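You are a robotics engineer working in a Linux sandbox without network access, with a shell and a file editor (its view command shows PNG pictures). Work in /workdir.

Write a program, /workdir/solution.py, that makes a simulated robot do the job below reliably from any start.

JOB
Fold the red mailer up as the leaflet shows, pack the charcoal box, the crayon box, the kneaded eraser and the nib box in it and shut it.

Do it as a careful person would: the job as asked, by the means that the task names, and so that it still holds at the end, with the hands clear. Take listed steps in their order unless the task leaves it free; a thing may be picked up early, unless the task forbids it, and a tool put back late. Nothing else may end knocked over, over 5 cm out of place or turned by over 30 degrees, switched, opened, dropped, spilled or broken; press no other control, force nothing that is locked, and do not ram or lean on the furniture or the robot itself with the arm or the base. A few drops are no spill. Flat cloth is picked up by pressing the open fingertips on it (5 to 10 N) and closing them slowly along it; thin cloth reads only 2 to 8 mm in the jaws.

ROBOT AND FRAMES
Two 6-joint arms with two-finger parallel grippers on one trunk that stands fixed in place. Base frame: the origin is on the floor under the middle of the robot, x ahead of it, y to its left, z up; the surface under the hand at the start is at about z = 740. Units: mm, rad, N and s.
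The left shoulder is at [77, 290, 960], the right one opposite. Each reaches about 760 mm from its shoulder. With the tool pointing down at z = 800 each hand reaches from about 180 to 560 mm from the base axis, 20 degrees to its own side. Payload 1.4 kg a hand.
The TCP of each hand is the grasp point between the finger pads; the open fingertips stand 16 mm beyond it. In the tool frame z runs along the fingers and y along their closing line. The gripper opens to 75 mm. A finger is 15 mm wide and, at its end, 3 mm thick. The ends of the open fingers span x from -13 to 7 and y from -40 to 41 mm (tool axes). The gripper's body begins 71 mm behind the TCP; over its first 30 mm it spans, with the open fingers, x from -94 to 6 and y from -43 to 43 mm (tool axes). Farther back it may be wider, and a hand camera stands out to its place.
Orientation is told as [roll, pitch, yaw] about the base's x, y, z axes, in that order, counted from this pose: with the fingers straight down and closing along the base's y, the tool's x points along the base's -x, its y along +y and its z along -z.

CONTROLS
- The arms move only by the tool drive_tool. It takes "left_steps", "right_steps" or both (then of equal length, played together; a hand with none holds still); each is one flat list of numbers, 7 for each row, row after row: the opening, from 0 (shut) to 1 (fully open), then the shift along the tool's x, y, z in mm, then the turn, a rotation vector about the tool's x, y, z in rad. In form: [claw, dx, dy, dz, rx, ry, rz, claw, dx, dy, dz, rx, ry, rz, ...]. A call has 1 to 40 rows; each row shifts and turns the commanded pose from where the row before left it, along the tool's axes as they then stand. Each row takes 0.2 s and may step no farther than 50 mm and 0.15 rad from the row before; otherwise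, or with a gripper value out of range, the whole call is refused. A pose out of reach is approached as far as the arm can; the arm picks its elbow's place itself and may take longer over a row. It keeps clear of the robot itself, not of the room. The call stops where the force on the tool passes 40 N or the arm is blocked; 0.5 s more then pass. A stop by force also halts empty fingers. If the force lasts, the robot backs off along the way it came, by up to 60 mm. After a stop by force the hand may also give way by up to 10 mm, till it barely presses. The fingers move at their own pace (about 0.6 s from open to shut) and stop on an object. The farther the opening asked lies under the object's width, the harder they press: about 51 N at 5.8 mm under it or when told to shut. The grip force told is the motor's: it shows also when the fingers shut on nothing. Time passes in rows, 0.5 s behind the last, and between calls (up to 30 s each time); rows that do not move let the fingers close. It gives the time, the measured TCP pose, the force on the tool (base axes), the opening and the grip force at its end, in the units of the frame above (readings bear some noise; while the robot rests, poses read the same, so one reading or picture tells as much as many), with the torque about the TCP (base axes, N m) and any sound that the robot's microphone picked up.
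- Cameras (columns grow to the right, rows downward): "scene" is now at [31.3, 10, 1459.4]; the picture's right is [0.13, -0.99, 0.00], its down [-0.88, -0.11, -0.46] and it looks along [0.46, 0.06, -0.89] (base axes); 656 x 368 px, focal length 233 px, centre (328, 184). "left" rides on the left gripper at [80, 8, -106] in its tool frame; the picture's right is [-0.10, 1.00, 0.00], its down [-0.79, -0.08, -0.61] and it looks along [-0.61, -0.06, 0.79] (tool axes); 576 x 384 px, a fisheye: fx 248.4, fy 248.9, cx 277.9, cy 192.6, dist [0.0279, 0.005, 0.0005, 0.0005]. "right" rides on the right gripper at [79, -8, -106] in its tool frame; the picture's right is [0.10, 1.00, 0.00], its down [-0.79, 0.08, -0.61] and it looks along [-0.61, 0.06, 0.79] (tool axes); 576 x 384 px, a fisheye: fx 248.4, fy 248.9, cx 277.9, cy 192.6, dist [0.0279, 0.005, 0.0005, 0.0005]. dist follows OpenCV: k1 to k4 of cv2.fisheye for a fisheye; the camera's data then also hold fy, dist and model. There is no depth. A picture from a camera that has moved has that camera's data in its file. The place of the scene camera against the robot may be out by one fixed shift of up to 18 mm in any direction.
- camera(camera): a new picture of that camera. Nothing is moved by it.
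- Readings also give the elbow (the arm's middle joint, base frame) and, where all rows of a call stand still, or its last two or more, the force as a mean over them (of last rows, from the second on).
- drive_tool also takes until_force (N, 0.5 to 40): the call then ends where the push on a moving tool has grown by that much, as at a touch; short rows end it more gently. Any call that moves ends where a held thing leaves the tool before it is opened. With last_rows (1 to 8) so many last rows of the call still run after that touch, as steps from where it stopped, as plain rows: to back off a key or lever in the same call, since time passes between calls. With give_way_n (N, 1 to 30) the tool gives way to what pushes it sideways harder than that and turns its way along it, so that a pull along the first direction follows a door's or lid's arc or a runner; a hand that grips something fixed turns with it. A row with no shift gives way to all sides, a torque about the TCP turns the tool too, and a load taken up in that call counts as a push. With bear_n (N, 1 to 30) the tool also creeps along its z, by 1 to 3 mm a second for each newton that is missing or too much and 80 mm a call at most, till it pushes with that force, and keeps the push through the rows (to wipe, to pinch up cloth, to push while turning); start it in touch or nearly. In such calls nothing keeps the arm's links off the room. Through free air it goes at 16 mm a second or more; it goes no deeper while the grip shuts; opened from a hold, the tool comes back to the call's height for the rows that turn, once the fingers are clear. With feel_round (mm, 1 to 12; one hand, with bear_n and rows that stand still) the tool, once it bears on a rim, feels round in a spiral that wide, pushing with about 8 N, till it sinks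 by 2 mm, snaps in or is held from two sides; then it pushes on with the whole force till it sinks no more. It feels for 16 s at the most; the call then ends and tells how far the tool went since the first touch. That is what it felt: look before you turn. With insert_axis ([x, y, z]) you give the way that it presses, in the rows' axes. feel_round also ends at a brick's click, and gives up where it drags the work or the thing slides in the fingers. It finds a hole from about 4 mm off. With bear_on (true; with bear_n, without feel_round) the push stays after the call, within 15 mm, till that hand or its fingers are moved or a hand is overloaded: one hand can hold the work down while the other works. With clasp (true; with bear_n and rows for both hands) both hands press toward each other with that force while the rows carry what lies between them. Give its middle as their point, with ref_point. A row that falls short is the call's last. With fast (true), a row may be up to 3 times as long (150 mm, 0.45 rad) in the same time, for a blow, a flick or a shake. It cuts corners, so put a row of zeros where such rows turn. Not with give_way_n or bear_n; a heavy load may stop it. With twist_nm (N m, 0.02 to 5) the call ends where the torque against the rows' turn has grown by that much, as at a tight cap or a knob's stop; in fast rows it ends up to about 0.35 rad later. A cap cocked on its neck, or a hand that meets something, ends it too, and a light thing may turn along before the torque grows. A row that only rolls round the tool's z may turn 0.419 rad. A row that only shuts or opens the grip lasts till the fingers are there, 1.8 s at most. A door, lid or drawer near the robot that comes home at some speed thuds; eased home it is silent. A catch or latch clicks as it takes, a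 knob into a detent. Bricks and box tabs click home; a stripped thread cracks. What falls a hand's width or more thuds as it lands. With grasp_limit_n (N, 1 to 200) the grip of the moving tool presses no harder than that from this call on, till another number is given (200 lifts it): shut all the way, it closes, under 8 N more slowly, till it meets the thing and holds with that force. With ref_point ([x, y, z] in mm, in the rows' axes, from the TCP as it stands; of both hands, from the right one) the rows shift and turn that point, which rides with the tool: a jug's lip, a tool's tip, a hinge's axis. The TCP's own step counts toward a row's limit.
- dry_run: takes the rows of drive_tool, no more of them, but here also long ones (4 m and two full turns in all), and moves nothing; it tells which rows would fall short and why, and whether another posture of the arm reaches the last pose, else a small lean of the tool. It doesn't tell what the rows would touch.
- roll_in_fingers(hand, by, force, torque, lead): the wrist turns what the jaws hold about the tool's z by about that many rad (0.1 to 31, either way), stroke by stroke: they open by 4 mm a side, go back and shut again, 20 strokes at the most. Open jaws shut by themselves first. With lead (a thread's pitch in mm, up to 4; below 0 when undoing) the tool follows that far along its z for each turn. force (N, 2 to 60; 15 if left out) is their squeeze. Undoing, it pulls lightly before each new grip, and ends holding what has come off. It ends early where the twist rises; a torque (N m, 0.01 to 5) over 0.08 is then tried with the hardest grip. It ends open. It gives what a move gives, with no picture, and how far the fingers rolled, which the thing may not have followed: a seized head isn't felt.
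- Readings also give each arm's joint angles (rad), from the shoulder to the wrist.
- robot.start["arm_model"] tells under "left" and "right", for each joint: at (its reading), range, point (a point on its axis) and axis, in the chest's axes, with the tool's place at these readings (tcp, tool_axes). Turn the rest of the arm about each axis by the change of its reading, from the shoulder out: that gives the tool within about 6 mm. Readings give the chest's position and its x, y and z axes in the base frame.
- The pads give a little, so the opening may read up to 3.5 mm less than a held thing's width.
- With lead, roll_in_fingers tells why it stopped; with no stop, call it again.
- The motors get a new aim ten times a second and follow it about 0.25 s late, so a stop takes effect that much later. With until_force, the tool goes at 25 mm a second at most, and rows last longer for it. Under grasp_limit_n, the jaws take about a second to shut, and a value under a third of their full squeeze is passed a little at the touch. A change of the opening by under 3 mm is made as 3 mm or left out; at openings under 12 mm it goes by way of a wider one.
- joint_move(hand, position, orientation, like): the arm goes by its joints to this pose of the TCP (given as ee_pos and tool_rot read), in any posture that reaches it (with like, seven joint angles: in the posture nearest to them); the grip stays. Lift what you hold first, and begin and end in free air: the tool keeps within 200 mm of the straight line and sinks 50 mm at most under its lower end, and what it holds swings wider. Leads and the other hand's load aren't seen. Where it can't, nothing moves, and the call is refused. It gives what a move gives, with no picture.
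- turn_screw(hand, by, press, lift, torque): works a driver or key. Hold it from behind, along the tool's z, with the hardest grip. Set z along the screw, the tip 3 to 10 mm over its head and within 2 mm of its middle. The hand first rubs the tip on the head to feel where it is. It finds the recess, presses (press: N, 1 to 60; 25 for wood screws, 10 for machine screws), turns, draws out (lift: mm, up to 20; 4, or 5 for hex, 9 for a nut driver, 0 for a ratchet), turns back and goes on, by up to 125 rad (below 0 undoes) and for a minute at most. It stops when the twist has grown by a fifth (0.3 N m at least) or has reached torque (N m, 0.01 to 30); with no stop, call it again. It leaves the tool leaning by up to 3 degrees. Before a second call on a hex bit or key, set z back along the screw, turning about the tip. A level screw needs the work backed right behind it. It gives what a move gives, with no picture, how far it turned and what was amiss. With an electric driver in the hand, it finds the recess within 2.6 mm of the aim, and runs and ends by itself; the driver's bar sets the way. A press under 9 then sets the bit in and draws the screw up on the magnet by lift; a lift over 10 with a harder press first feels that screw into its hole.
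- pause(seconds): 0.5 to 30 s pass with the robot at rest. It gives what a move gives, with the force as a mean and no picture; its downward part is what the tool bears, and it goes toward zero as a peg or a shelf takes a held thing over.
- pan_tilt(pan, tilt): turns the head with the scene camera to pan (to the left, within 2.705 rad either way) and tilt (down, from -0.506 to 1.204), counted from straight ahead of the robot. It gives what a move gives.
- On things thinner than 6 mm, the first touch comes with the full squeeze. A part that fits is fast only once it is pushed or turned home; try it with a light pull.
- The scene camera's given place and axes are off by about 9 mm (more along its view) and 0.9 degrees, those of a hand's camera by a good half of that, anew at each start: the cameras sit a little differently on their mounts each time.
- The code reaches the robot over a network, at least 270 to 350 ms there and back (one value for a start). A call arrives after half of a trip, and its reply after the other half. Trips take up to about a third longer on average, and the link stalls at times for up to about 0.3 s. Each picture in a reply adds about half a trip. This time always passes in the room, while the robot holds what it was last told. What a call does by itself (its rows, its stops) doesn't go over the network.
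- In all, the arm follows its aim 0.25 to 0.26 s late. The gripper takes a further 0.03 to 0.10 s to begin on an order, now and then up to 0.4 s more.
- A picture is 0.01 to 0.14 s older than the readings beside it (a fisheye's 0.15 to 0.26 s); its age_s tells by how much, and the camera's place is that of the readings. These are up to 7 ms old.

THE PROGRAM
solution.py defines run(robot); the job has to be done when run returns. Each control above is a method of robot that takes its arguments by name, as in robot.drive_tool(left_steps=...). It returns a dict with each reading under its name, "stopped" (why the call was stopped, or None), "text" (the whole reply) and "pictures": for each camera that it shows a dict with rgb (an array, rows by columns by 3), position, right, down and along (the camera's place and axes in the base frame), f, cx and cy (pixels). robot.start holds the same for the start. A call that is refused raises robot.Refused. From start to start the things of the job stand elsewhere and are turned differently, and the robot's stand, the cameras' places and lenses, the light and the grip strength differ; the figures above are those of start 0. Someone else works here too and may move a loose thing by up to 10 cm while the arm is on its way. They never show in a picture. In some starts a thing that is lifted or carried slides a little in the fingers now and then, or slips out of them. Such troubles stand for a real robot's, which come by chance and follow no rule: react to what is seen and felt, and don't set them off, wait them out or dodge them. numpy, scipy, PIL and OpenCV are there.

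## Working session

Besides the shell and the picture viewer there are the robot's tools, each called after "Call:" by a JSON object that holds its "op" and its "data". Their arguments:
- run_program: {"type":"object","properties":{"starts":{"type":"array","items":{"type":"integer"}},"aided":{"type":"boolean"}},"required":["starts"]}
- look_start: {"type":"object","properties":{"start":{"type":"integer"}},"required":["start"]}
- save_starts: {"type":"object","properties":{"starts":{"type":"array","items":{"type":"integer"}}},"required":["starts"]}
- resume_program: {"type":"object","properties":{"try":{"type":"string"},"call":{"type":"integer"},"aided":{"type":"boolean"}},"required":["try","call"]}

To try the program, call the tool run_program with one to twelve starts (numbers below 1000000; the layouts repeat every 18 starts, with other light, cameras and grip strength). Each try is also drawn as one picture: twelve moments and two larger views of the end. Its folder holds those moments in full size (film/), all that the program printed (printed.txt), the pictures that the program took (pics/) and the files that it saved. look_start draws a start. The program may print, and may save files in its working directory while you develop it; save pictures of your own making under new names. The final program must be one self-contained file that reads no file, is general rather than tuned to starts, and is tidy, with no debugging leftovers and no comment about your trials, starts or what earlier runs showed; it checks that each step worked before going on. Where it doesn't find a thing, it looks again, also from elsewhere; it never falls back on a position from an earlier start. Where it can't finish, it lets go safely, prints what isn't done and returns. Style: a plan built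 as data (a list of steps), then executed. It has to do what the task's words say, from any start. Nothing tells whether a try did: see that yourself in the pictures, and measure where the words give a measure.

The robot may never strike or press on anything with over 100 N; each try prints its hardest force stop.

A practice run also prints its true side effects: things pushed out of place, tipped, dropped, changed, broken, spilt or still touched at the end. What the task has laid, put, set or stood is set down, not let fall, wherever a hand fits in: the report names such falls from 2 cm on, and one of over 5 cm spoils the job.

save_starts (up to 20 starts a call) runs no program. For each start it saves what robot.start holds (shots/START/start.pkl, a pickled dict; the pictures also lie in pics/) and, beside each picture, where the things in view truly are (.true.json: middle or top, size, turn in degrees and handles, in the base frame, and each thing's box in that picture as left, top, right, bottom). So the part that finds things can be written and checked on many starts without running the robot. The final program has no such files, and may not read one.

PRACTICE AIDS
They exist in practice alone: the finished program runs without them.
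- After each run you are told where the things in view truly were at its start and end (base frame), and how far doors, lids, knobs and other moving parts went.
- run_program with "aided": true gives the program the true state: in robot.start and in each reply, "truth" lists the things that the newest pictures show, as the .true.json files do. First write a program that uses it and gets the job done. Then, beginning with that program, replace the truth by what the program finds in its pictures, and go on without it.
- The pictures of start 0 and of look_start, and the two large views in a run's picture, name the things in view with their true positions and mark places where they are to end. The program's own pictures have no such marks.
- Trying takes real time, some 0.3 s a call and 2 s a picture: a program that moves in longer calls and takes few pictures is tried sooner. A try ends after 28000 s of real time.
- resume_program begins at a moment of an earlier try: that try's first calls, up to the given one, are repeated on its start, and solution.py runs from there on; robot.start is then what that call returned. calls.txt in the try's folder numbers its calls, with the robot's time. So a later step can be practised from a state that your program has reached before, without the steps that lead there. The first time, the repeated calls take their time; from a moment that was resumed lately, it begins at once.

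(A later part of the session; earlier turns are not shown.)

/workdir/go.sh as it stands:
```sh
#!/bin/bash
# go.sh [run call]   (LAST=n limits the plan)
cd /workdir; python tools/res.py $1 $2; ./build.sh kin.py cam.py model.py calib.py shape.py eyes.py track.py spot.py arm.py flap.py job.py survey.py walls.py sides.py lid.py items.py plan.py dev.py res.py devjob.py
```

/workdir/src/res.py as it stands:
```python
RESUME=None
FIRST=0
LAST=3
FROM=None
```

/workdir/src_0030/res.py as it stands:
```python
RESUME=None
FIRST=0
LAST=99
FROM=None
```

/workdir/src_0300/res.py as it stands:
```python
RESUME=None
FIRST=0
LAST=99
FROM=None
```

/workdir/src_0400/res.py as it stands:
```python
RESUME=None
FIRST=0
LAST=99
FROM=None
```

```bash
cd /workdir && cat src/lid.py src/plan.py src/job.py
```

```text
def on_lid(job, lid):
    """Flat coordinates of the lid and its flaps -> the box's axes, with the lid at this angle."""
    return frames({**job.angles, 'lid': lid})['lid'] @ pose(None, -CARD / 2 * EZ)


def tip_tuck(job, s):
    """Pinches the tuck flap and folds it far over by laying the lid back under it."""
    hand, grip = WORKER[s], Grip(WORKER[s], 'tuck', (s * 50, 203.8), 45.6, s, 38)

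    def way(lid, slope, depth=22.0, opening=0.0, share=0.0):
        return grip.way(slope - lid, depth, opening, 5 * share, 270 * share).carried(on_lid(job, lid))
    hold_front(job, s)
    lid = job.angles['lid']
    slope = np.clip(lid + job.angles['tuck'], 20, 60)
    job.travel({hand: [way(lid, slope, -25, 50), way(lid, slope, -5, 50)]}, 150)
    job.go(hand, way(lid, slope, opening=50), *[way(lid, slope)] * 3, speed=7)
    job.note('pinch', hand)
    job.go(hand, *[way(*np.array([lid, slope]) * (1 - t) + np.array([-68, 75]) * t, share=min(1, 3 * t))
                   for t in np.linspace(0.1, 1, 8)], *[way(-68, 75, share=1)] * 15, speed=7)
    job.note('tipped', hand, *HANDS)
    job.go(hand, way(-50, 66, share=0.4), way(-30, 55), way(-8, 70), speed=8)
    job.note('back', hand, *HANDS)
    job.angles.update(lid=-27, tuck=80)
    job.go(hand, way(-27, 53), *[way(-27, 53, opening=40)] * 2, way(-27, 53, -25, 40),
           way(-27, 53, -25, 40).but([s * 90, 0, -10]), speed=14)


def tip_wing(job, s):
    """Pinches a wing of the lid and turns it to the front."""
    hand, name = WORKER[s], 'wing' + TAG[s]
    grip = Grip(hand, name, (s * 86.9, 156), 43.1, s, -10)

    def way(angle, depth=14.0, opening=0.0, torque=0.0):
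        return grip.way(angle, depth, opening, torque=torque).carried(on_lid(job, job.angles['lid']))
    start = max(12.0, job.angles[name])
    job.travel({hand: [way(start, -30, 50).but(-40 * EY), way(start, -25, 50), way(start, -5, 50)]}, 100)
    job.go(hand, way(start, opening=50), *[way(start)] * 3, speed=7)
    job.note('pinch', hand)
    job.go(hand, *[way(angle, torque=100) for angle in (*np.linspace(start + 15, 100, 5), *[100] * 8)], speed=8)
    job.note('tipped', hand)
    job.angles[name] = 54
    job.go(hand, way(54), *[way(54, opening=40)] * 2, way(54, -30, 40), speed=12)


def fold_wing(job, s):
    """Pushes a wing nearly flat onto the lid, so that it springs back to square."""
    hand, name = WORKER[s], 'wing' + TAG[s]

    def way(angle, share=1.0, radius=31.0):
        lid = job.angles['lid'] - share * np.interp(angle, (90, 160), (0, 12))
        T = frames({**job.angles, 'lid': lid, name: angle})[name]
        azimuth = np.interp(angle, (30, 90, 165), (12, 28, 64))
        R = tool(swung(swung(s * EX, -EY, azimuth), EZ, 20), swung(s * EX, -EY, azimuth + 90))
        return Way(R, apply(T, (s * (86.9 + radius), 152, -CARD / 2)), 0, share * 85 / radius * T[:3, 2], CORNER)
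    hold_front(job, s)
    if job.angles[name] < 40:
        tip_wing(job, s)
    rest = job.angles[name]
    start = way(rest - 30, 0)
    job.travel({hand: [start.but([s * 35, -25, 0]), start.but(25 * s * EX), start]})
    job.go(hand, *[way(rest + t * (168 - rest), min(1, 2 * t)) for t in np.linspace(0, 1, 9)],
           *[way(168)] * 20, speed=8)
    job.note('wing', hand, hand, 'scene')
    job.angles[name] = 92
    job.go(hand, way(130, 0.5), way(100, 0.1), way(65, 0), way(65, 0).but([s * 40, -20, 0]), speed=10)


def hold_side(job, s):
    """Sets one fingertip against the outside of a side wall, so that the other bears down on the middle of its top."""
    R = leaning(s, 55, 25)
    way = Way(R, (s * 92, -32, 56), 12, -17 * EZ, fingertip(R, EZ, 12))
    job.travel({WORKER[s]: [way.free([s * 40, 0, 30]), way.free([s * 16, 0, 4])]}, 80)
    job.go(WORKER[s], way.free(4 * EZ), way.free(-2 * EZ), way, speed=4)
    job.note('hold', WORKER[s])


def press_lid(job, s):
    """Presses a lid that is all but shut down, and feels whether it has gone all the way."""
    hand, R = WORKER[s], tool(swung(EZ, -EY, -2), s * EX, 10)
    way = Way(R, (s * 15, -65, 57), 45, -2 * EZ, fingertip(R, -EY, 45, 0.7))
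    if not job.goal(hand).force.any():
        job.travel({hand: [way.free(45 * EZ), way.free(25 * EZ)]}, 100)
        job.go(hand, way, speed=4)
    for press in (10, 20):
        job.go(hand, way.but(force=-press * EZ))
        job.note('press', hand, *HANDS)
        job.lid_home = job.arms[hand].here(0, way.point).at[2] < TABLE + way.at[2] + 3
    job.misses[press_lid] += 1
    job.let_up(hand, 40 * EZ)


def shut(job, s):
    """One fingertip pulls the lid over, the other squeezes the tuck flap in and leads it down behind the front wall."""
    set_straight(job)
    hold_side(job, -s)
    hand, rest, job.misses[press_lid] = WORKER[s], job.angles['lid'], 0

    def moment(lid):
        return np.interp(lid - rest, (0, 3, 30, 60), (0, 40, 170, 220))

    def pull(lid, opening=74.0):
        R = tool(swung(EZ, -EY, np.interp(lid, (15, 45), (12, -2))), s * EX, np.interp(lid, (5, 45), (40, 10)))
        T = on_lid(job, lid)
        at = apply(T, (s * 15, 203.8, 0)) - np.interp(lid, (-10, 12), (22, 31)) * swung(EZ, -EY, max(lid, 12))
        force = moment(lid) / np.interp(lid, (5, 20), (99, 68)) * T[:3, 2]
        return Way(R, at, opening, force, fingertip(R, EY, opening, 0.7))

    def astride(lid, y, z, tilt, opening):
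        R = tool(swung(EZ, -EY, tilt), s * EX, 10)
        force = -moment(lid) / (51.6 - y - opening / 2) * EZ
        return Way(R, (s * 15, y, z), opening, force, fingertip(R, -EY, opening, 0.7))

    def squeeze(lid, tuck, reach):
        T = frames({**job.angles, 'lid': lid, 'tuck': tuck})
        a, b = [apply(T[name], (0, 203.8 + y, -CARD / 2)) for name, y in (('tuck', reach), ('lid', -reach))]
        return astride(lid, a[1], a[2], lid + tuck / 2 - 90, 4 * round(np.linalg.norm(a - b) / 4 - 0.4))
    start = pull(rest).but(11 * EY)
    job.travel({hand: [start.but([s * 140, -12, 48]), start.but([0, -12, 48])]}, 150)
    job.go(hand, start, speed=15)
    job.note('touch', hand, *HANDS)
    job.go(hand, *[pull(angle) for angle in (rest, *np.linspace(rest + 3, 51, 7))], speed=6)
    job.note('lid51', hand, *HANDS)
    job.go(hand, *[pull(51, opening) for opening in (68, 62, 56, 52)],
           *[squeeze(*at) for at in np.linspace((49, 84, 32), (55, 118, 30), 10)], speed=3)
    job.note('squeezed', hand, *HANDS)
    job.go(hand, astride(62, -38, 74, 24, 32), astride(73, -42, 62, 24, 32), speed=4)
    job.note('in', hand, *HANDS)
    job.go(hand, astride(74, -48, 60, 21, 38), astride(76, -55, 60, 15, 45), speed=2)
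    job.note('free', hand, *HANDS)
    job.go(hand, astride(84, -61, 58, 6, 45), astride(90, -65, 57, -2, 45), speed=1.5)
    job.note('down', hand, *HANDS)
    press_lid(job, s)
    job.let_up(WORKER[-s], np.array([-s * 30, 0, 35]))
    job.angles.update(lid=90, tuck=88)


def push_open(job, s):
    """Lays a half shut lid back again, with a fingertip that bears on its tuck flap."""
    hand, rest = WORKER[s], job.angles['lid']

    def way(lid, share=1.0):
        R = tool(swung(EZ, -EY, np.interp(lid, (-30, 50), (9, 20))), s * EX, np.interp(lid, (5, 45), (40, 10)))
        T = frames({**job.angles, 'lid': lid, 'tuck': max(job.angles['tuck'], 100)})
        along, inward = T['lid'][:3, 1], T['lid'][:3, 2]
        force = -np.interp(lid, (15, 60), (7, 3)) * along - np.interp(rest - lid, (0, 40), (0.5, 2.5)) * inward
        return Way(R, apply(T['tuck'], (0, 219, -CARD / 2)), 0, share * force, CORNER).but((1 - share) * 20 * along)
    release_front(job)
    hold_side(job, -s)
    job.travel({hand: [way(rest, 0).but([s * 140, 0, 30]), way(rest, 0).but(20 * EZ), way(rest, 0)]}, 150)
    job.go(hand, way(rest), way(rest), speed=4)
    job.note('touch', hand, *HANDS)
    job.go(hand, *[way(lid) for lid in np.linspace(rest, 0, 5)], speed=6)
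    job.note('half', hand, *HANDS)
    job.go(hand, *[way(lid) for lid in np.linspace(0, -62, 5)], *[way(-62)] * 15, speed=6)
    job.note('open', hand, *HANDS)
    job.angles['lid'] = -20
    job.go(hand, way(-40), way(-20), way(-20, 0), way(-20, 0).but([s * 140, 0, 40]), speed=10)
    job.let_up(WORKER[-s], np.array([-s * 30, 0, 35]))
Step = namedtuple('Step', 'name act creases done tries')


def bent(crease, least):
    return lambda job: job.angles[crease] >= least


def in_place(act):
    """The act, except that a flat blank that has been pushed off its place is first slid back."""
    return lambda job: (act if job.angles['back'] > 10 or job.lies_at(job.sideways(), 45, 18) else slide_round)(job)


PLAN = [
    Step('find the mailer and measure the arms', measure_arms, [], lambda job: job.measured, 3),
    Step('find the things to pack', find_items, [], lambda job: job.leftmost, 2),
    Step('make room', make_room, [], lambda job: not misplaced(job), 14),
    Step('slide the mailer round', slide_round, list(SPOTS), lambda job: job.lies_at(job.sideways(), 15, 7), 16),
    *[Step('press the %s wing flat' % WORKER[s], partial(press_flat, name='wing' + TAG[s]), ['wing' + TAG[s]],
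           lambda job, s=s: job.angles['wing' + TAG[s]] < 25, 2) for s in (-1, 1)],
    Step("lift the front wall's edge", in_place(partial(lift_edge, name='front')), ['front'], bent('front', LIFTED), 8),
    Step("lift the lid's edge", in_place(partial(lift_edge, name='tuck')), ['tuck'], bent('tuck', LIFTED), 8),
    Step('raise the back wall', in_place(raise_back), ['back', 'lid', 'tuck', 'back ear L', 'back ear R'],
         bent('back', 81), 6),
    Step('raise the front wall', raise_front, ['front'], bent('front', 38), 3),
    Step('turn the front wall to the robot', turn_round, [], partial(can_hold, s=1), 4),
    *[Step('fold the %s %s ear in' % (WORKER[s], wall), partial(fold_ear, s=s, wall=wall), [wall + ' ear' + TAG[s]],
           bent(wall + ' ear' + TAG[s], 65), 3) for s in (1, -1) for wall in ('front', 'back')],
    *[Step('roll the %s side wall in' % nth, fold_side, ['outer L', 'outer R', 'top L', 'top R', 'wing L', 'wing R'],
           lambda job, count=count: len(job.clicked) >= count, 5) for count, nth in ((1, 'first'), (2, 'second'))],
    Step("fold the lid's tuck flap", partial(tip_tuck, s=1), ['lid', 'tuck'], bent('tuck', 68), 3),
    *[Step("fold the lid's %s wing" % WORKER[s], partial(fold_wing, s=s), ['lid', 'wing' + TAG[s]],
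           bent('wing' + TAG[s], 83), 3) for s in (1, -1)],
    *[Step('pack the ' + name, partial(pack, name=name), [], lambda job, name=name: name in job.packed, 6)
      for name in SLOTS],
    Step('shut the lid', shut_lid, ['lid', 'tuck', 'wing L', 'wing R'],
         lambda job: job.lid_home and job.angles['lid'] > 76, 10),
]


def back_off(job):
    """Lowers what is carried, opens the jaws a little and draws both hands back along their fingers and aside."""
    for hand in sorted(HANDS, key=lambda hand: hand == job.holder):
        arm = job.arms[hand]
        if arm.laden():
            way = arm.here(0)
            with suppress(Trouble):
                job.move({hand: [way.but((TABLE + 4 - way.at[2]) * EZ)]}, 5, until_force=8)
        way = arm.here(arm.goal.opening)
        opened = way.but(opening=arm.width + 20)
        with suppress(Trouble):
            job.move({hand: [way, opened, opened, opened.but(-45 * way.R[:, 2])]}, 10, grasp_limit_n=200)
        with suppress(Trouble):
            job.home(hand)
    if job.holder:
        job.holder, job.angles['front'] = None, job.front_rest


def attempt(job, step, act):
    job.jolts = job.slips = 0
    try:
        act(job)
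    except (Trouble, ValueError) as trouble:
        print('%s: %s' % (step.name, trouble))
        job.tell([f.name + ':%d' % f.lineno for f in traceback.extract_tb(trouble.__traceback__)][1:5])
        back_off(job)


def carry_out(job, step):
    """Tries a step till it is seen to be done; tells whether it is."""
    for _ in range(step.tries):
        if job.views and step.done(job):
            break
        job.begin(step)
        if job.views or not job.measured:
            attempt(job, step, step.act)
        if job.measured and not job.views:
            attempt(job, step, lambda job: job.look(*step.creases))
        if job.holder and not step.done(job):
            attempt(job, step, lambda job: release_front(job, *step.creases))
    return job.views and step.done(job)


def run(robot):
    job = Job(robot)
    for number, step in enumerate(PLAN):
        if not carry_out(job, step):
            back_off(job)
            print('Not done: ' + '; '.join(step.name for step in PLAN[number:]))
            return
    print('The mailer is folded, packed and shut.')
BENCH = pose(None, (0, 0, TABLE))


def upright(camera):
    return tool(EZ, unit(np.asarray(camera) * [1, 1, 0]))


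def toward_shoulder(hand, at):
    return unit([60.0 - at[0], 300.0 * SIDE[hand] - at[1], 0.0])


def arc(hand, a, b):
    """Waypoints along a straight line, the wrist turning joint by joint."""
    qa, qb = [joints(hand, way.pose)[0] for way in (a, b)]
    between = [b.but((1 - t) * (a.at - b.at), R=forward(hand, qa + t * (qb - qa))[:3, :3]) for t in (0.25, 0.5, 0.75)]
    return [a, *between, b]


def easiest(options, least=0.06):
    """Of (merit, choice) pairs, the best choice."""
    merit, choice = max(options, key=lambda option: option[0], default=(-np.inf, None))
    if merit < least:
        raise Trouble('it lies out of reach')
    return choice


def cheapest(options):
    return easiest(((-cost, choice) for cost, choice in options), -1e6)


class Job(Rig):
    """The arms together with what is known of the mailer: its pose and its creases' angles."""

    def __init__(self, robot):
        super().__init__(robot)
        self.measured, self.box, self.angles = False, None, dict.fromkeys(PANELS, 0.0)
        self.holder, self.front_rest = None, 0.0
        self.misses = Counter()
        self.items, self.seen_close, self.parked, self.packed = {}, set(), set(), set()
        self.clicked, self.latched, self.lid_home = set(), {}, False
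        self.leaflet = self.far = self.near = self.leftmost = None
        self.flaws = {'scene': np.zeros(6), **{hand: arm.flaws for hand, arm in self.arms.items()}}

    def shot(self, camera):
        return Shot(camera, self.robot.camera(camera=camera)['pictures'][camera], self.arms)

    def view(self, camera):
        return self.shot(camera).view(self.flaws)

    def outlooks(self):
        """Views from the head and the free hands: first from their places at the sides, then from elsewhere."""
        free = [hand for hand in HANDS if hand != self.holder and not self.arms[hand].goal.force.any()]
        self.home(*free)
        yield [self.view(camera) for camera in ('scene', *free)]
        for x, y, z in ((300, 420, 170), (440, 250, 150), (430, 410, 150)):
            spots = {hand: (x, y * SIDE[hand], z) for hand in free}
            ways = {hand: [Way(upright(toward_shoulder(hand, at)), at, 0)] * 3 for hand, at in spots.items()}
            self.travel(ways, 110, BENCH)
            yield [self.view(camera) for camera in ('scene', *free)]

    def look(self, *creases):
        """Finds the mailer anew; the named creases may have moved far."""
        fixed = {**self.latched, **({'front': 90.0} if self.holder else {})}
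        for least, views in zip((0.72, 0.68, 0.64, 0.6), self.outlooks()):
            share, box, angles = track(views, self.box, self.angles, creases)
            self.share = share
            if share > least:
                self.views, self.box, self.angles = views, box, {**angles, **fixed}
                return
        raise Trouble('the mailer is not seen clearly')

    def lies_at(self, goal, within, degrees):
        return (np.linalg.norm(self.box[:3, 3] - goal[:3, 3]) < within
                and abs(place_of(inv(goal) @ self.box)[2]) < np.radians(degrees))

    def sideways(self):
        """Where the long walls are raised: with the front wall to the right and the lid to the left."""
        return placed(min(max(430.0, self.near + 150), self.far - 245), -75, 100)

    def facing(self):
        """Where the rest is done: with the front wall toward the robot."""
        return on_table(min(415.0, self.far - 195), 0, -np.pi / 2)

    def room(self, hand, ways, box=None):
        """The least ease of some ways, counting also the table's edge, the leaflet and the other hand's place."""
        least, box = np.inf, self.box if box is None else box
        for way in ways:
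            T = box @ way.pose
            least = min(least, ease(hand, T))
            if least < 0:
                break
            if way.force.any():
                q, _, lead = self.arms[hand].solve(way.carried(box))
                least = min(least, ease(hand, forward(hand, q + lead)) - 0.05)
            x, y, z = np.vstack(arm_parts(hand, T, 0)[:-2]).T
            edge = apply(T, TIP)[0] - self.near if way.at[2] < 10 else np.inf
            least = min(least, min(edge, self.far - (x - 0.15 * (z - TABLE)).max(), 220 + (y * SIDE[hand]).min()) / 100)
        return least

    def clear_height(self):
        return 50.0 if self.angles['front'] < 8 else 100.0

    def go(self, hand, *ways, speed=25.0, frame=None, **options):
        self.move({hand: ways}, speed, self.box if frame is None else frame, **options)

    def goal(self, hand):
        return self.arms[hand].goal.carried(inv(self.box))

    def travel(self, goals, height=0.0, frame=None, **options):
        """Takes hands through the air, no lower than a height."""
        paths = {}
        for hand, ways in goals.items():
            ways = [way.carried(self.box if frame is None else frame) for way in ways]
            ends = [self.arms[hand].goal.free().about(TIP), ways[0].about(TIP)]
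            paths[hand] = arc(hand, *[way.but(max(0.0, TABLE + height - way.at[2]) * EZ) for way in ends]) + ways
        self.move(paths, 40.0, **options)

    def home(self, *hands):
        ways = {hand: Way(upright(-EX), (340, 300 * SIDE[hand], TABLE + 160), 0) for hand in hands}
        away = {hand: [way] * 2 for hand, way in ways.items()
                if np.abs(self.arms[hand].goal.pose - way.pose).max() > 0.01}
        if away:
            self.travel(away, 110, np.eye(4))
        for hand in away:
            self.settle(hand)

    def stand_aside(self, *hands):
        self.travel({hand: [Way(upright(swung(-EX, EY, 45 * SIDE[hand])), (290, 440 * SIDE[hand], 200), 0)] * 3
                     for hand in hands or HANDS}, 110, BENCH)

    def bent(self, name, angle):
        """Notes where a crease springs back to from an angle."""
        self.angles[name] = max(self.angles[name], 0.68 * angle - 15)

    def let_up(self, hand, shift=70 * EZ):
        way = self.goal(hand)
        self.go(hand, way.free(), way.free(6 * EZ), way.free(14 * EZ), way.free(shift))
```

```bash
cd /workdir && cat src/arm.py && cat tools/res.py && cat tools/check.py | head -80
```

```text
TIP = np.array([0.0, 0.0, 16.0])
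LAG = np.array([4.8, 6.0, 9.0, 6.8, 7.3, 6.2]) * 1e-3
LAG_BY_LOAD = np.array([0.0, 0.85, 0.0, 2.0, 4.0, 0.0]) * 1e-3


class Trouble(Exception):
    """A step could not be done."""


class Way:
    """A waypoint: the tool's turn, where a point of it is, the jaws' opening and the force put on things there."""

    def __init__(self, R, at, opening, force=(0, 0, 0), point=TIP, torque=(0, 0, 0)):
        self.R, self.opening = R, float(opening)
        self.at, self.force, self.point, self.torque = [np.array(v, float) for v in (at, force, point, torque)]
        self.pose = pose(R, self.at - R @ self.point)

    def but(self, shift=0.0, **changes):
        kept = dict(R=self.R, at=self.at + shift, opening=self.opening, force=self.force, point=self.point,
                    torque=self.torque)
        return Way(**{**kept, **changes})

    def free(self, shift=0.0, **changes):
        return self.but(shift, **{'force': (0, 0, 0), 'torque': (0, 0, 0), **changes})

    def carried(self, T):
        R = T[:3, :3]
        return Way(R @ self.R, apply(T, self.at), self.opening, R @ self.force, self.point, R @ self.torque)

    def about(self, point):
        lever = self.R @ (self.point - point)
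        return self.but(-lever, point=point, torque=self.torque + np.cross(lever, self.force))

    def toward(self, other, t):
        start = self.about(other.point)
        at, force, torque = [(1 - t) * getattr(start, k) + t * getattr(other, k) for k in ('at', 'force', 'torque')]
        return Way(self.R @ turn(t * rotvec(self.R.T @ other.R)), at, other.opening, force, other.point, torque)

    def rows_to(self, other, speed):
        start = self.about(other.point)
        return 1 + int(max(np.linalg.norm(other.at - start.at) / speed,
                           np.linalg.norm(rotvec(self.R.T @ other.R)) / min(0.11, 0.04 + speed / 200),
                           np.linalg.norm((other.force - self.force) * [1, 1, 0.4]) / 1.3,
                           abs(other.opening - self.opening) / 20))


class Arm:
    """Turns true tool poses into rows for the motors, allowing for the arm's flaws and its joints' friction."""

    def __init__(self, hand, reply):
        self.hand = hand
        self.flaws = FLAW_MEAN.copy()
        self.heading = np.zeros(6)
        self.read(reply)
        self.rest(self.reading, 75.0)
        self.mount = inv(self.reading) @ camera_pose(reply['pictures'][hand])

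    def read(self, reply):
        self.reading = read_pose(reply, self.hand)
        self.q = joints(self.hand, self.reading)[0]
        self.width = reply[self.hand + '_grip_width']

    def rest(self, command, opening):
        """Starts afresh from where the hand has come to rest."""
        self.command, self.aim = command, self.q
        self.goal = self.here(opening)

    def trail(self):
        return joints(self.hand, self.command)[0] - self.q

    def load(self):
        return gravity(self.hand, self.q) - STIFFNESS * self.trail()

    def now(self):
        return true_pose(self.hand, self.flaws, self.q, self.load())

    def here(self, opening, point=TIP):
        T = self.now()
        return Way(T[:3, :3], apply(T, point), opening, point=point)

    def laden(self):
        """Whether the jaws are shut on something thicker than card."""
        return self.goal.opening == 0 and self.width > 11

    def solve(self, way):
        """Motor angles that truly give this waypoint, their room to the limits, and the lead the command needs."""
        wrench = np.r_[way.force, way.about(np.zeros(3)).torque] / 1e3
        q, room = joints(self.hand, way.pose)
        for _ in range(3):
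            push, weight = jacobian(self.hand, q).T @ wrench, gravity(self.hand, q)
            lead = push / STIFFNESS + self.heading * (LAG + LAG_BY_LOAD * np.abs(weight - push))
            truly = true_pose(self.hand, self.flaws, q, weight - STIFFNESS * lead)
            q, room = joints(self.hand, way.pose @ inv(truly) @ forward(self.hand, q))
        return q, room, lead

    def row(self, way):
        self.heading = np.clip(self.heading + (self.solve(way)[0] - self.aim) / 0.003, -1, 1)
        self.aim, _, lead = self.solve(way)
        command = forward(self.hand, self.aim + lead)
        step = inv(self.command) @ command
        shift, spin = step[:3, 3], rotvec(step[:3, :3])
        share = 1 / max(1.0, np.linalg.norm(shift) / 49.0, np.linalg.norm(spin) / 0.148)
        self.command, self.goal = self.command @ pose(turn(share * spin), share * shift), way
        return [min(1.0, max(0.0, way.opening / 75.0)), *(share * shift), *(share * spin)]


class Rig:
    """Both arms, driven together along waypoints."""

    def __init__(self, robot):
        self.robot = robot
        self.arms = {hand: Arm(hand, robot.start) for hand in HANDS}
        self.heard, self.views, self.jolts, self.slips = '', [], 0, 0

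    def read(self, reply):
        """Takes in the reply to a move, which outdates the last views."""
        self.heard, self.views = self.heard + reply['text'], []
        for arm in self.arms.values():
            arm.read(reply)
        return reply

    def move(self, paths, speed=25.0, frame=np.eye(4), **options):
        """Takes each hand through its waypoints, the n-th ones together; speed is in mm a row."""
        last, rows = {hand: self.arms[hand].goal for hand in paths}, []
        for k in range(max(map(len, paths.values()))):
            ahead = {hand: path[min(k, len(path) - 1)].carried(frame) for hand, path in paths.items()}
            n = max(last[hand].rows_to(ahead[hand], speed) for hand in paths)
            rows += [{hand: last[hand].toward(ahead[hand], (i + 1) / n) for hand in paths} for i in range(n)]
            last = ahead
        for hand in paths:
            if min(self.arms[hand].solve(row[hand])[1] for row in rows) < -0.01:
                raise Trouble('the %s hand cannot reach far enough' % hand)
        while rows:
            rows = rows[self.play(rows[:40], options):]

    def play(self, rows, options):
        """Sends rows to the robot and tells how many are done. A slip, or a jolt at the pressing hand, may pass."""
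        steps = {hand + '_steps': [] for hand in rows[0]}
        commands = [{hand: arm.command for hand, arm in self.arms.items()}]
        for row in rows:
            for hand, way in row.items():
                steps[hand + '_steps'] += map(float, self.arms[hand].row(way))
            commands.append({hand: arm.command for hand, arm in self.arms.items()})
        try:
            reply = self.read(self.robot.drive_tool(**steps, **options))
        except self.robot.Refused as refusal:
            for hand, arm in self.arms.items():
                arm.rest(commands[0][hand], arm.width)
            raise Trouble('a move was refused: %s' % refusal)
        why, short = reply['stopped'] or '', re.search(r'out of reach.*?row (\d+)', reply['text'])
        if not (why or short):
            return len(rows)
        pressing = {hand: [arm.goal] for hand, arm in self.arms.items() if hand not in rows[0] and arm.goal.force.any()}
        for hand, arm in self.arms.items():
            arm.rest(arm.reading if why else commands[int(short.group(1))][hand], arm.goal.opening)
        row, slipped = re.search(r'row (\d+)', why), 'left the tool' in why
        jolted = any('(%s hand): the force' % hand in why and np.linalg.norm(reply[hand + '_force']) < 10
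                     for hand in pressing)
        self.jolts, self.slips = self.jolts + jolted, self.slips + slipped
        if not (slipped and self.slips < 20 or jolted and self.jolts < 3):
            raise Trouble('a move was cut short: ' + (why or 'out of reach'))
        if pressing:
            self.move(pressing)
        return min(int(row.group(1)) if row else len(rows), len(rows) - 1)

    def settle(self, hand):
        """Sends a hand that is in free air outright to the pose that its rows should have added up to."""
        command = self.arms[hand].command
        orientation = Rot.from_matrix(command[:3, :3] @ DOWN).as_euler('xyz').tolist()
        with suppress(self.robot.Refused):
            self.read(self.robot.joint_move(hand=hand, position=command[:3, 3].tolist(), orientation=orientation))


import sys,pickle;sys.path.insert(0,'/workdir/tools')
from mont import rd
import os
st=None;n=0
if len(sys.argv)>2:
    n=int(sys.argv[2]);f=rd(sys.argv[1])+'/states.pkl'
    if os.path.exists(f): S=pickle.load(open(f,'rb'));st=S[max(k for k in S if k<=n)]
open('/workdir/src/res.py','w').write('RESUME=%r\nFIRST=%d\nLAST=%s\nFROM=%r\n'%(st,n,os.environ.get('LAST','99'),os.environ.get('FROM')))
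import sys;sys.path.insert(0,'/workdir/tools')
from view import *
import traceback
os.chdir('/tmp');g={};exec(compile(open('/workdir/solution.py').read(),'/workdir/solution.py','exec'),g);g['print']=lambda *a,**k:None
from layouts import L,foot,near
from data import truth
ST=int(sys.argv[1]);m=Mock(g,ST);x=g['Job'](m);rows={h:[] for h in x.arms}
_ap=g['arm_parts']
def thin(h,T,w):
    at=g['chain'](h,g['joints'](h,T)[0])[2];return _ap(h,T,w)[:-2]+[g['rod'](at[2],at[3],45),g['rod'](at[1],at[2],45)]
g['arm_parts']=thin
orig=g['Arm'].row;total=[0];shots=[]
def row(a,w):
    r=orig(a,w);rows[a.hand].append((w.pose,w.opening,min(a.solve(w)[1],g['joints'](a.hand,a.command)[1]),a.command));return r
g['Arm'].row=row
def drive(**kw):
    n=max(map(len,rows.values()));best=(99,-1,-1);st=(99,-1,-1);low=(999,-1);room=9;far=0;total[0]+=n*.2+.9
    S={k:v for k,v in slabs(g,x.box,x.angles).items() if x.angles['back']<=70 or k not in('lid','tuck','wing L','wing R')};names=list(S);card=((99,0,0),'');lid=((99,0,0),'')
    U={k:v for k,v in slabs(g,x.box,{**x.angles,'back':90,'tuck':max(15,x.angles['tuck'])}).items() if k in('lid','tuck','wing L','wing R')} if x.angles['back']>70 else {}
    for k in list(range(0,n,3))+[n-1]:
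        P={};C={}
        for h,a in x.arms.items():
            T,o,r,c=rows[h][k] if rows[h] else (a.goal.pose,a.goal.opening,9,a.command);C[h]=g['arm_parts'](h,c,o);P[h]=g['arm_parts'](h,T,o);room=min(room,r)
            if rows[h]:
                st=min(st,closest(P[h][:-1],[STAND],99),closest(C[h][:-1],[STAND],99));low=min([low]+[(p[:,2].min()-740,i) for i,p in enumerate(P[h]) if i not in(0,5,1,6)])
                Q=np.vstack(P[h]);far=max(far,(Q[:,0]-.15*(Q[:,2]-740)).max())
        card=min([card]+[(closest([p for i,p in enumerate(P[h]) if i not in(0,1,5,6)],list(S.values()),99),h+' row %d/%d'%(k,n)) for h in rows])
        if U: lid=min([lid]+[(closest([p+1e3*(i in(0,1,5,6)) for i,p in enumerate(P[h])],list(U.values()),99),h+' row %d/%d'%(k,n)) for h in rows])
        best=min(best,closest(P['left'],P['right'],99),closest(C['left'],C['right'],99))
    m.n+=1
    if card[0][0]<(5 if card[0][1] in(0,3) else 14): print(m.n,'card',card[1],'%.0f'%card[0][0],[n for i,n in enumerate(NAMES) if i not in(0,1,5,6)][card[0][1]],names[card[0][2]],[s.name for s in traceback.extract_stack() if 'solution' in s.filename][:2])
    if lid[0][0]<15: print(m.n,'LID',lid[1],'%.0f'%lid[0][0],NAMES[lid[0][1]],list(U)[lid[0][2]],[s.name for s in traceback.extract_stack() if 'solution' in s.filename][:2])
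    if best[0]<20 or st[0]<20 or low[0]<8 or room<.08 or far>x.far-8:
        f=[s for s in traceback.extract_stack() if 'solution' in s.filename and s.name not in('move','go','travel','main')]
        print(m.n,'/'.join(s.name+':%d'%s.lineno for s in f),[h for h in rows if rows[h]],'arms %.0f %s %s'%(best[0],NAMES[best[1]],NAMES[best[2]]),'stand %.0f %s'%(st[0],NAMES[st[1]]),'low %.0f %s'%(low[0],NAMES[low[1]]),'room %.2f'%room,'far %d'%(far-x.far))
    r={'text':'left_ click','stopped':None}
    for h,a in x.arms.items():
        T=g['forward'](h,a.aim);rows[h].clear()
        r.update({h+'_ee_pos':T[:3,3],h+'_tool_rot':g['Rot'].from_matrix(T[:3,:3]@g['DOWN']).as_euler('xyz'),h+'_grip_width':max(2,a.goal.opening),h+'_force':[0,0,0],h+'_grasp_force':0})
    m.log.append((0,0,r));return r
m.drive_tool=drive;m.pause=lambda **k:None;x.settle=lambda h:None;g['is_inside']=lambda *a:True
x.note=x.tell=x.tell_seek=x.begin=lambda *a:None
x.look=lambda *a:x.home(*[h for h in g['HANDS'] if h!=x.holder]);x.view=lambda c:None;g['seek']=lambda *a:True;g['holds']=lambda *a:True
T={}
for f in glob.glob(f'/workdir/shots/{ST}/pics/*true.json'):
    t=json.load(open(f));T.update(truth(g,t if isinstance(t,list) else t['things'],np.eye(4))['things'])
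x.items={n:T[n] for n in g['ITEMS']};x.box=g['on_table'](*L[ST][:2],np.radians(L[ST][2]));x.far=float(os.environ.get('FAR',foot[ST]));x.near=near[ST];x.leaflet=np.array([(x.far,0,800.)]);x.stand_aside()
try:
    for step in g['PLAN'][1:int(os.environ.get('LAST',99))]:
        for _ in range(step.tries):
            if not step.done(x):
                import time;t=time.time();was=dict(x.items);step.act(x);x.look()
                if os.environ.get('V'): print('>',step.name,'%.0fs'%(time.time()-t),[(n[:4],*g['place_of'](was[n])[:2].round().astype(int).tolist(),*g['place_of'](p)[:2].round().astype(int).tolist()) for n,p in x.items.items() if p is not was[n]],{k:round(v) for k,v in x.angles.items() if v} if 'slide' in step.name else '')
        if not step.done(x): print('NOT DONE',step.name)
    print('ok',m.n,'calls %.0f s'%total[0])
except g['Trouble'] as e: print('call',m.n+1,e,step.name,{h:a.aim.round(2) for h,a in x.arms.items()},[s.name+':%d'%s.lineno for s in traceback.extract_tb(e.__traceback__)][1:-1])
```

```bash
cd /workdir && cat runs/107_start94/printed.txt | head -30; echo; cat runs/107_start96/printed.txt | head -30; ls runs | tail -40; cat src/dev.py
```

```text
make room: the kneaded eraser is not seen where it was
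make room: it lies out of reach
make room: it lies out of reach
make room: it lies out of reach
make room: it lies out of reach
make room: it lies out of reach
make room: it lies out of reach
make room: it lies out of reach
make room: it lies out of reach
make room: it lies out of reach
make room: it lies out of reach
make room: it lies out of reach
Not done: make room; slide the mailer round; press the left wing flat; press the right wing flat; lift the front wall's edge; lift the lid's edge; raise the back wall; raise the front wall; turn the front wall to the robot; fold the right front ear in; fold the right back ear in; fold the left front ear in; fold the left back ear in; roll the first side wall in; roll the second side wall in; fold the lid's tuck flap; fold the lid's right wing; fold the lid's left wing; pack the kneaded eraser; pack the nib box; pack the charcoal box; pack the crayon box; shut the lid

roll the first side wall in: a move was cut short: stopped in row 4 (right hand): the force on the tool passed its limit at 40 N (the readings are from after the stop); the commanded pose is now the measured one
shut the lid: a move was cut short: stopped in row 4 (right hand): the force on the tool passed its limit at 40 N (the readings are from after the stop); the commanded pose is now the measured one
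shut the lid: the right hand cannot reach far enough
shut the lid: the left hand cannot reach far enough
shut the lid: the left hand cannot reach far enough
shut the lid: the left hand cannot reach far enough
shut the lid: the left hand cannot reach far enough
shut the lid: the left hand cannot reach far enough
shut the lid: the left hand cannot reach far enough
Not done: shut the lid
104_start61
104_start63
104_start65
104_start66
104_start68
104_start69
104_start70
104_start71
104_start72
105_start58
105_start60
105_start62
105_start64
105_start67
105_start72
105_start73
105_start74
105_start75
105_start76
105_start77
105_start78
106_start79
106_start80
106_start81
106_start82
106_start83
106_start84
106_start85
106_start86
106_start87
106_start88
106_start89
106_start90
107_start91
107_start92
107_start93
107_start94
107_start95
107_start96
108_start94
import pickle as _pk


class Logged:
    def __init__(self, robot):
        self.r = robot; self.start = robot.start; self.Refused = robot.Refused
        self.log = [('start', {}, self._slim(robot.start))]; self.notes = []; self.states = {}

    def _slim(self, r):
        r = dict(r)
        r['pictures'] = {c: {k: v for k, v in p.items() if k != 'rgb'} for c, p in r.get('pictures', {}).items()}
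        return r

    def __getattr__(self, name):
        def f(**kw):
            try:
                r = getattr(self.r, name)(**kw)
            except self.Refused as e:
                self.log.append((name, kw, {'refused': str(e), 'pictures': {}}))
                raise
            self.log.append((name, kw, self._slim(r)))
            return r
        return f

    def note(self, *a):
        self.notes.append((len(self.log) - 1,) + a)

    def dump(self):
        _pk.dump((self.log, self.notes), open('log.pkl', 'wb')); _pk.dump(self.states, open('states.pkl', 'wb'))


_out = open('out.txt', 'w')


def print(*a, end='\n'):
    _out.write(' '.join(str(x) for x in a) + end); _out.flush()
np.set_printoptions(suppress=True, linewidth=200)

def _felt(self, point=TIP):
    J = jacobian(self.hand, self.q)
    J = (J[:3] + np.cross(J[3:].T, self.reading[:3, :3] @ point).T) / 1e3
    friction = LAG + LAG_BY_LOAD * np.abs(self.load())
    return np.linalg.lstsq((J / (STIFFNESS * friction)).T, self.trail() / friction - 0.8 * self.heading, rcond=None)[0]
Arm.felt=_felt
Job.where=lambda self,hand,point=TIP: apply(inv(self.box) @ self.arms[hand].now(), point)
```

```bash
cd /workdir && LAST=3 ./go.sh && tail -5 src/res.py | cut -c1-100
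```

```text
RESUME=None
FIRST=0
LAST=3
FROM=None
```

Call:
{"op": "run_program", "data": {"starts": [94]}}

```text
start 94: the program ran to its end; ended at 245 s after 95 calls; force stops 0; side effects: none; picture: runs/109_start94/film.png
truly, at the start (base frame, mm): red mailer middle [486.0, -78.0, 741.0], turned 139.0 degrees; charcoal box middle [588.0, 147.0, 748.0], turned -32.0 degrees; red mailer inside top [484.0, -81.0, 743.0], turned 139.0 degrees; crayon box middle [408.0, -434.0, 748.0], turned -154.0 degrees; kneaded eraser middle [657.0, 52.0, 748.0], turned -87.0 degrees; nib box middle [548.0, -340.0, 748.0], turned 42.0 degrees; red mailer tuck flap middle [339.0, -250.0, 741.0], turned to -0.0 degrees (shut 90.0, open 0.0); red mailer lid middle [386.0, -195.0, 741.0], turned to -0.0 degrees (shut 90.0, open 0.0); red mailer right lid wing middle [305.0, -127.0, 741.0], turned to 0.0 degrees (shut 90.0, open 0.0); red mailer back wall middle [436.0, -137.0, 741.0], turned to -0.0 degrees (shut 90.0, open 0.0); red mailer left lid wing middle [466.0, -265.0, 741.0], turned to 0.0 degrees (shut 90.0, open 0.0); red mailer right back ear middle [347.0, -60.0, 741.0], turned to 0.0 degrees (shut 90.0, open 0.0); red mailer left back ear middle [526.0, -212.0, 741.0], turned to 0.0 degrees (shut 90.0, open 0.0); red mailer right outer wall middle [391.0, 4.0, 741.0], turned to -0.0 degrees (shut 90.0, open 0.0); red mailer right wall top middle [369.0, 23.0, 741.0], turned to -0.0 degrees (shut 90.0, open 0.0); red mailer left outer wall middle [581.0, -159.0, 741.0], turned to -0.0 degrees (shut 90.0, open 0.0)
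truly, at the end (base frame, mm): red mailer middle [486.0, -78.0, 741.0], turned 139.0 degrees; charcoal box middle [600.0, 229.0, 748.0], turned 2.0 degrees; red mailer inside top [484.0, -81.0, 743.0], turned 139.0 degrees; crayon box middle [408.0, -434.0, 748.0], turned -154.0 degrees; kneaded eraser middle [570.0, 301.0, 748.0], turned -30.0 degrees; nib box middle [623.0, -307.0, 748.0], turned 43.0 degrees; red mailer tuck flap middle [339.0, -250.0, 741.0], turned to -0.0 degrees (shut 90.0, open 0.0); red mailer lid middle [386.0, -195.0, 741.0], turned to -0.0 degrees (shut 90.0, open 0.0); red mailer left lid wing middle [466.0, -265.0, 741.0], turned to 0.0 degrees (shut 90.0, open 0.0); red mailer right lid wing middle [305.0, -127.0, 741.0], turned to 0.0 degrees (shut 90.0, open 0.0); red mailer back wall middle [436.0, -137.0, 741.0], turned to -0.0 degrees (shut 90.0, open 0.0); red mailer left back ear middle [526.0, -212.0, 741.0], turned to 0.0 degrees (shut 90.0, open 0.0); red mailer right back ear middle [347.0, -60.0, 741.0], turned to 0.0 degrees (shut 90.0, open 0.0); red mailer right inner wall middle [347.0, 42.0, 741.0], turned to -0.0 degrees (shut 90.0, open 0.0); red mailer right front ear middle [447.0, 57.0, 741.0], turned to -0.0 degrees (shut 90.0, open 0.0); red mailer left outer wall middle [581.0, -159.0, 741.0], turned to -0.0 degrees (shut 90.0, open 0.0)
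truly, parts that move: red mailer tuck flap turns from 90 (shut) to 0 (open) degrees: -0 at the start, -0 to -0 on the way, -0 at the end; red mailer lid turns from 90 (shut) to 0 (open) degrees: -0 at the start, -0 to -0 on the way, -0 at the end; red mailer right lid wing turns from 90 (shut) to 0 (open) degrees: 0 at the start, 0 to 0 on the way, 0 at the end; red mailer back wall turns from 90 (shut) to 0 (open) degrees: -0 at the start, -0 to -0 on the way, -0 at the end; red mailer left lid wing turns from 90 (shut) to 0 (open) degrees: 0 at the start, 0 to 0 on the way, 0 at the end; red mailer right back ear turns from 90 (shut) to 0 (open) degrees: 0 at the start, 0 to 0 on the way, 0 at the end; red mailer left back ear turns from 90 (shut) to 0 (open) degrees: 0 at the start, 0 to 0 on the way, 0 at the end; red mailer right outer wall turns from 90 (shut) to 0 (open) degrees: -0 at the start, -0 to -0 on the way, -0 at the end
```

```bash
cd /workdir && cat runs/109_start94/out.txt; grep -n . runs/107_start94/calls.txt | sed -n 55,110p | cut -c1-150
```

```text
== 0 find the mailer and measure the arms t=0
    28 [0.2 4.1 6.2 2.1 6.7 3.4 4.3 2.1 4.8 1.6 3.  1.8 3.6 2.5 3.5 3.1 2.6 3.8 1.4 1.3 3.2 1.9 2.6 1.6 2.4 5.1 3.5 0.2] [483.72102891 -84.2538003    2.42125735] 788.0
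    near 341.0 [[ 788.  -244.   740. ]
 [ 825.5  188.   990. ]]
== 58 find the things to pack t=141
== 58 make room t=141
make room: the nib box is not seen where it was
    ['make_room:1972', 'park:1959', 'pick:1896', 'look_closely:1890']
  69 look q 0.92 moved [1 0 0] 
== 69 make room t=175
  82 look q 0.92 moved [0 0 0] 
== 82 make room t=208
  95 look q 0.91 moved [0 0 0] 
DONE
cpu 43
55:55 137.2 s drive_tool
56:56 137.5 s camera
57:57 141.2 s drive_tool
58:58 141.5 s camera
59:59 162.2 s drive_tool
60:60 162.5 s camera
61:61 165.4 s drive_tool
62:62 169.5 s drive_tool
63:63 170.7 s drive_tool
64:64 172.8 s drive_tool
65:65 174.8 s drive_tool
66:66 177.3 s drive_tool
67:67 180.9 s drive_tool
68:68 181.9 s joint_move
69:69 182.9 s joint_move
70:70 183.3 s camera
71:71 183.8 s camera
72:72 184.2 s camera
73:73 197.6 s drive_tool
74:74 197.9 s camera
75:75 201.1 s drive_tool
76:76 205.3 s drive_tool
77:77 206.5 s drive_tool
78:78 209.4 s drive_tool
79:79 211.5 s drive_tool
80:80 214.0 s drive_tool
81:81 217.5 s drive_tool
82:82 218.5 s joint_move
83:83 218.8 s camera
84:84 219.4 s camera
85:85 219.8 s camera
86:86 231.4 s drive_tool
87:87 231.7 s camera
88:88 235.0 s drive_tool
89:89 239.3 s drive_tool
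90:90 240.4 s joint_move
91:91 243.3 s drive_tool
92:92 245.8 s drive_tool
93:93 246.8 s joint_move
94:94 247.1 s camera
95:95 247.6 s camera
96:96 248.1 s camera
97:97 253.1 s drive_tool
98:98 255.6 s drive_tool
99:99 256.6 s joint_move
100:100 259.5 s drive_tool
101:101 261.9 s drive_tool
102:102 262.9 s joint_move
103:103 263.2 s camera
104:104 263.7 s camera
105:105 264.2 s camera
106:106 269.4 s drive_tool
107:107 272.0 s drive_tool
108:108 273.0 s joint_move
109:109 275.9 s drive_tool
110:110 278.4 s drive_tool
```

```bash
cd /workdir && LAST=3 ./go.sh 109/94 82
```

```text
(no output)
```

Call:
{"op": "resume_program", "data": {"try": "107_start94", "call": 96}}

```text
start 94: the program ran to its end; ended at 522 s after 134 calls; force stops 0; side effects: none; picture: runs/110_start94/film.png
truly, at the start (base frame, mm): red mailer middle [486.0, -78.0, 741.0], turned 139.0 degrees; charcoal box middle [588.0, 147.0, 748.0], turned -32.0 degrees; red mailer inside top [484.0, -81.0, 743.0], turned 139.0 degrees; crayon box middle [408.0, -434.0, 748.0], turned -154.0 degrees; kneaded eraser middle [657.0, 52.0, 748.0], turned -87.0 degrees; nib box middle [548.0, -340.0, 748.0], turned 42.0 degrees; red mailer tuck flap middle [339.0, -250.0, 741.0], turned to -0.0 degrees (shut 90.0, open 0.0); red mailer lid middle [386.0, -195.0, 741.0], turned to -0.0 degrees (shut 90.0, open 0.0); red mailer right lid wing middle [305.0, -127.0, 741.0], turned to 0.0 degrees (shut 90.0, open 0.0); red mailer back wall middle [436.0, -137.0, 741.0], turned to -0.0 degrees (shut 90.0, open 0.0); red mailer left lid wing middle [466.0, -265.0, 741.0], turned to 0.0 degrees (shut 90.0, open 0.0); red mailer right back ear middle [347.0, -60.0, 741.0],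 turned to 0.0 degrees (shut 90.0, open 0.0); red mailer left back ear middle [526.0, -212.0, 741.0], turned to 0.0 degrees (shut 90.0, open 0.0); red mailer right outer wall middle [391.0, 4.0, 741.0], turned to -0.0 degrees (shut 90.0, open 0.0); red mailer right wall top middle [369.0, 23.0, 741.0], turned to -0.0 degrees (shut 90.0, open 0.0); red mailer left outer wall middle [581.0, -159.0, 741.0], turned to -0.0 degrees (shut 90.0, open 0.0)
truly, at the end (base frame, mm): red mailer middle [486.0, -78.0, 741.0], turned 139.0 degrees; charcoal box middle [602.0, 229.0, 748.0], turned 2.0 degrees; red mailer inside top [484.0, -81.0, 743.0], turned 139.0 degrees; crayon box middle [408.0, -434.0, 748.0], turned -154.0 degrees; kneaded eraser middle [681.0, 2.0, 748.0], turned -83.0 degrees; nib box middle [540.0, -355.0, 748.0], turned 30.0 degrees; red mailer tuck flap middle [339.0, -250.0, 741.0], turned to -0.0 degrees (shut 90.0, open 0.0); red mailer lid middle [386.0, -195.0, 741.0], turned to -0.0 degrees (shut 90.0, open 0.0); red mailer left lid wing middle [466.0, -265.0, 741.0], turned to 0.0 degrees (shut 90.0, open 0.0); red mailer right lid wing middle [305.0, -127.0, 741.0], turned to 0.0 degrees (shut 90.0, open 0.0); red mailer back wall middle [436.0, -137.0, 741.0], turned to -0.0 degrees (shut 90.0, open 0.0); red mailer left back ear middle [526.0, -212.0, 741.0], turned to 0.0 degrees (shut 90.0, open 0.0); red mailer right back ear middle [347.0, -60.0, 741.0], turned to 0.0 degrees (shut 90.0, open 0.0); red mailer right inner wall middle [347.0, 42.0, 741.0], turned to -0.0 degrees (shut 90.0, open 0.0); red mailer right front ear middle [447.0, 57.0, 741.0], turned to -0.0 degrees (shut 90.0, open 0.0); red mailer left outer wall middle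 [581.0, -159.0, 741.0], turned to -0.0 degrees (shut 90.0, open 0.0)
truly, parts that move: red mailer tuck flap turns from 90 (shut) to 0 (open) degrees: -0 at the start, -0 to -0 on the way, -0 at the end; red mailer lid turns from 90 (shut) to 0 (open) degrees: -0 at the start, -0 to -0 on the way, -0 at the end; red mailer right lid wing turns from 90 (shut) to 0 (open) degrees: 0 at the start, 0 to 0 on the way, 0 at the end; red mailer back wall turns from 90 (shut) to 0 (open) degrees: -0 at the start, -0 to -0 on the way, -0 at the end; red mailer left lid wing turns from 90 (shut) to 0 (open) degrees: 0 at the start, 0 to 0 on the way, 0 at the end; red mailer right back ear turns from 90 (shut) to 0 (open) degrees: 0 at the start, 0 to 0 on the way, 0 at the end; red mailer left back ear turns from 90 (shut) to 0 (open) degrees: 0 at the start, 0 to 0 on the way, 0 at the end; red mailer right outer wall turns from 90 (shut) to 0 (open) degrees: -0 at the start, -0 to -0 on the way, -0 at the end
```

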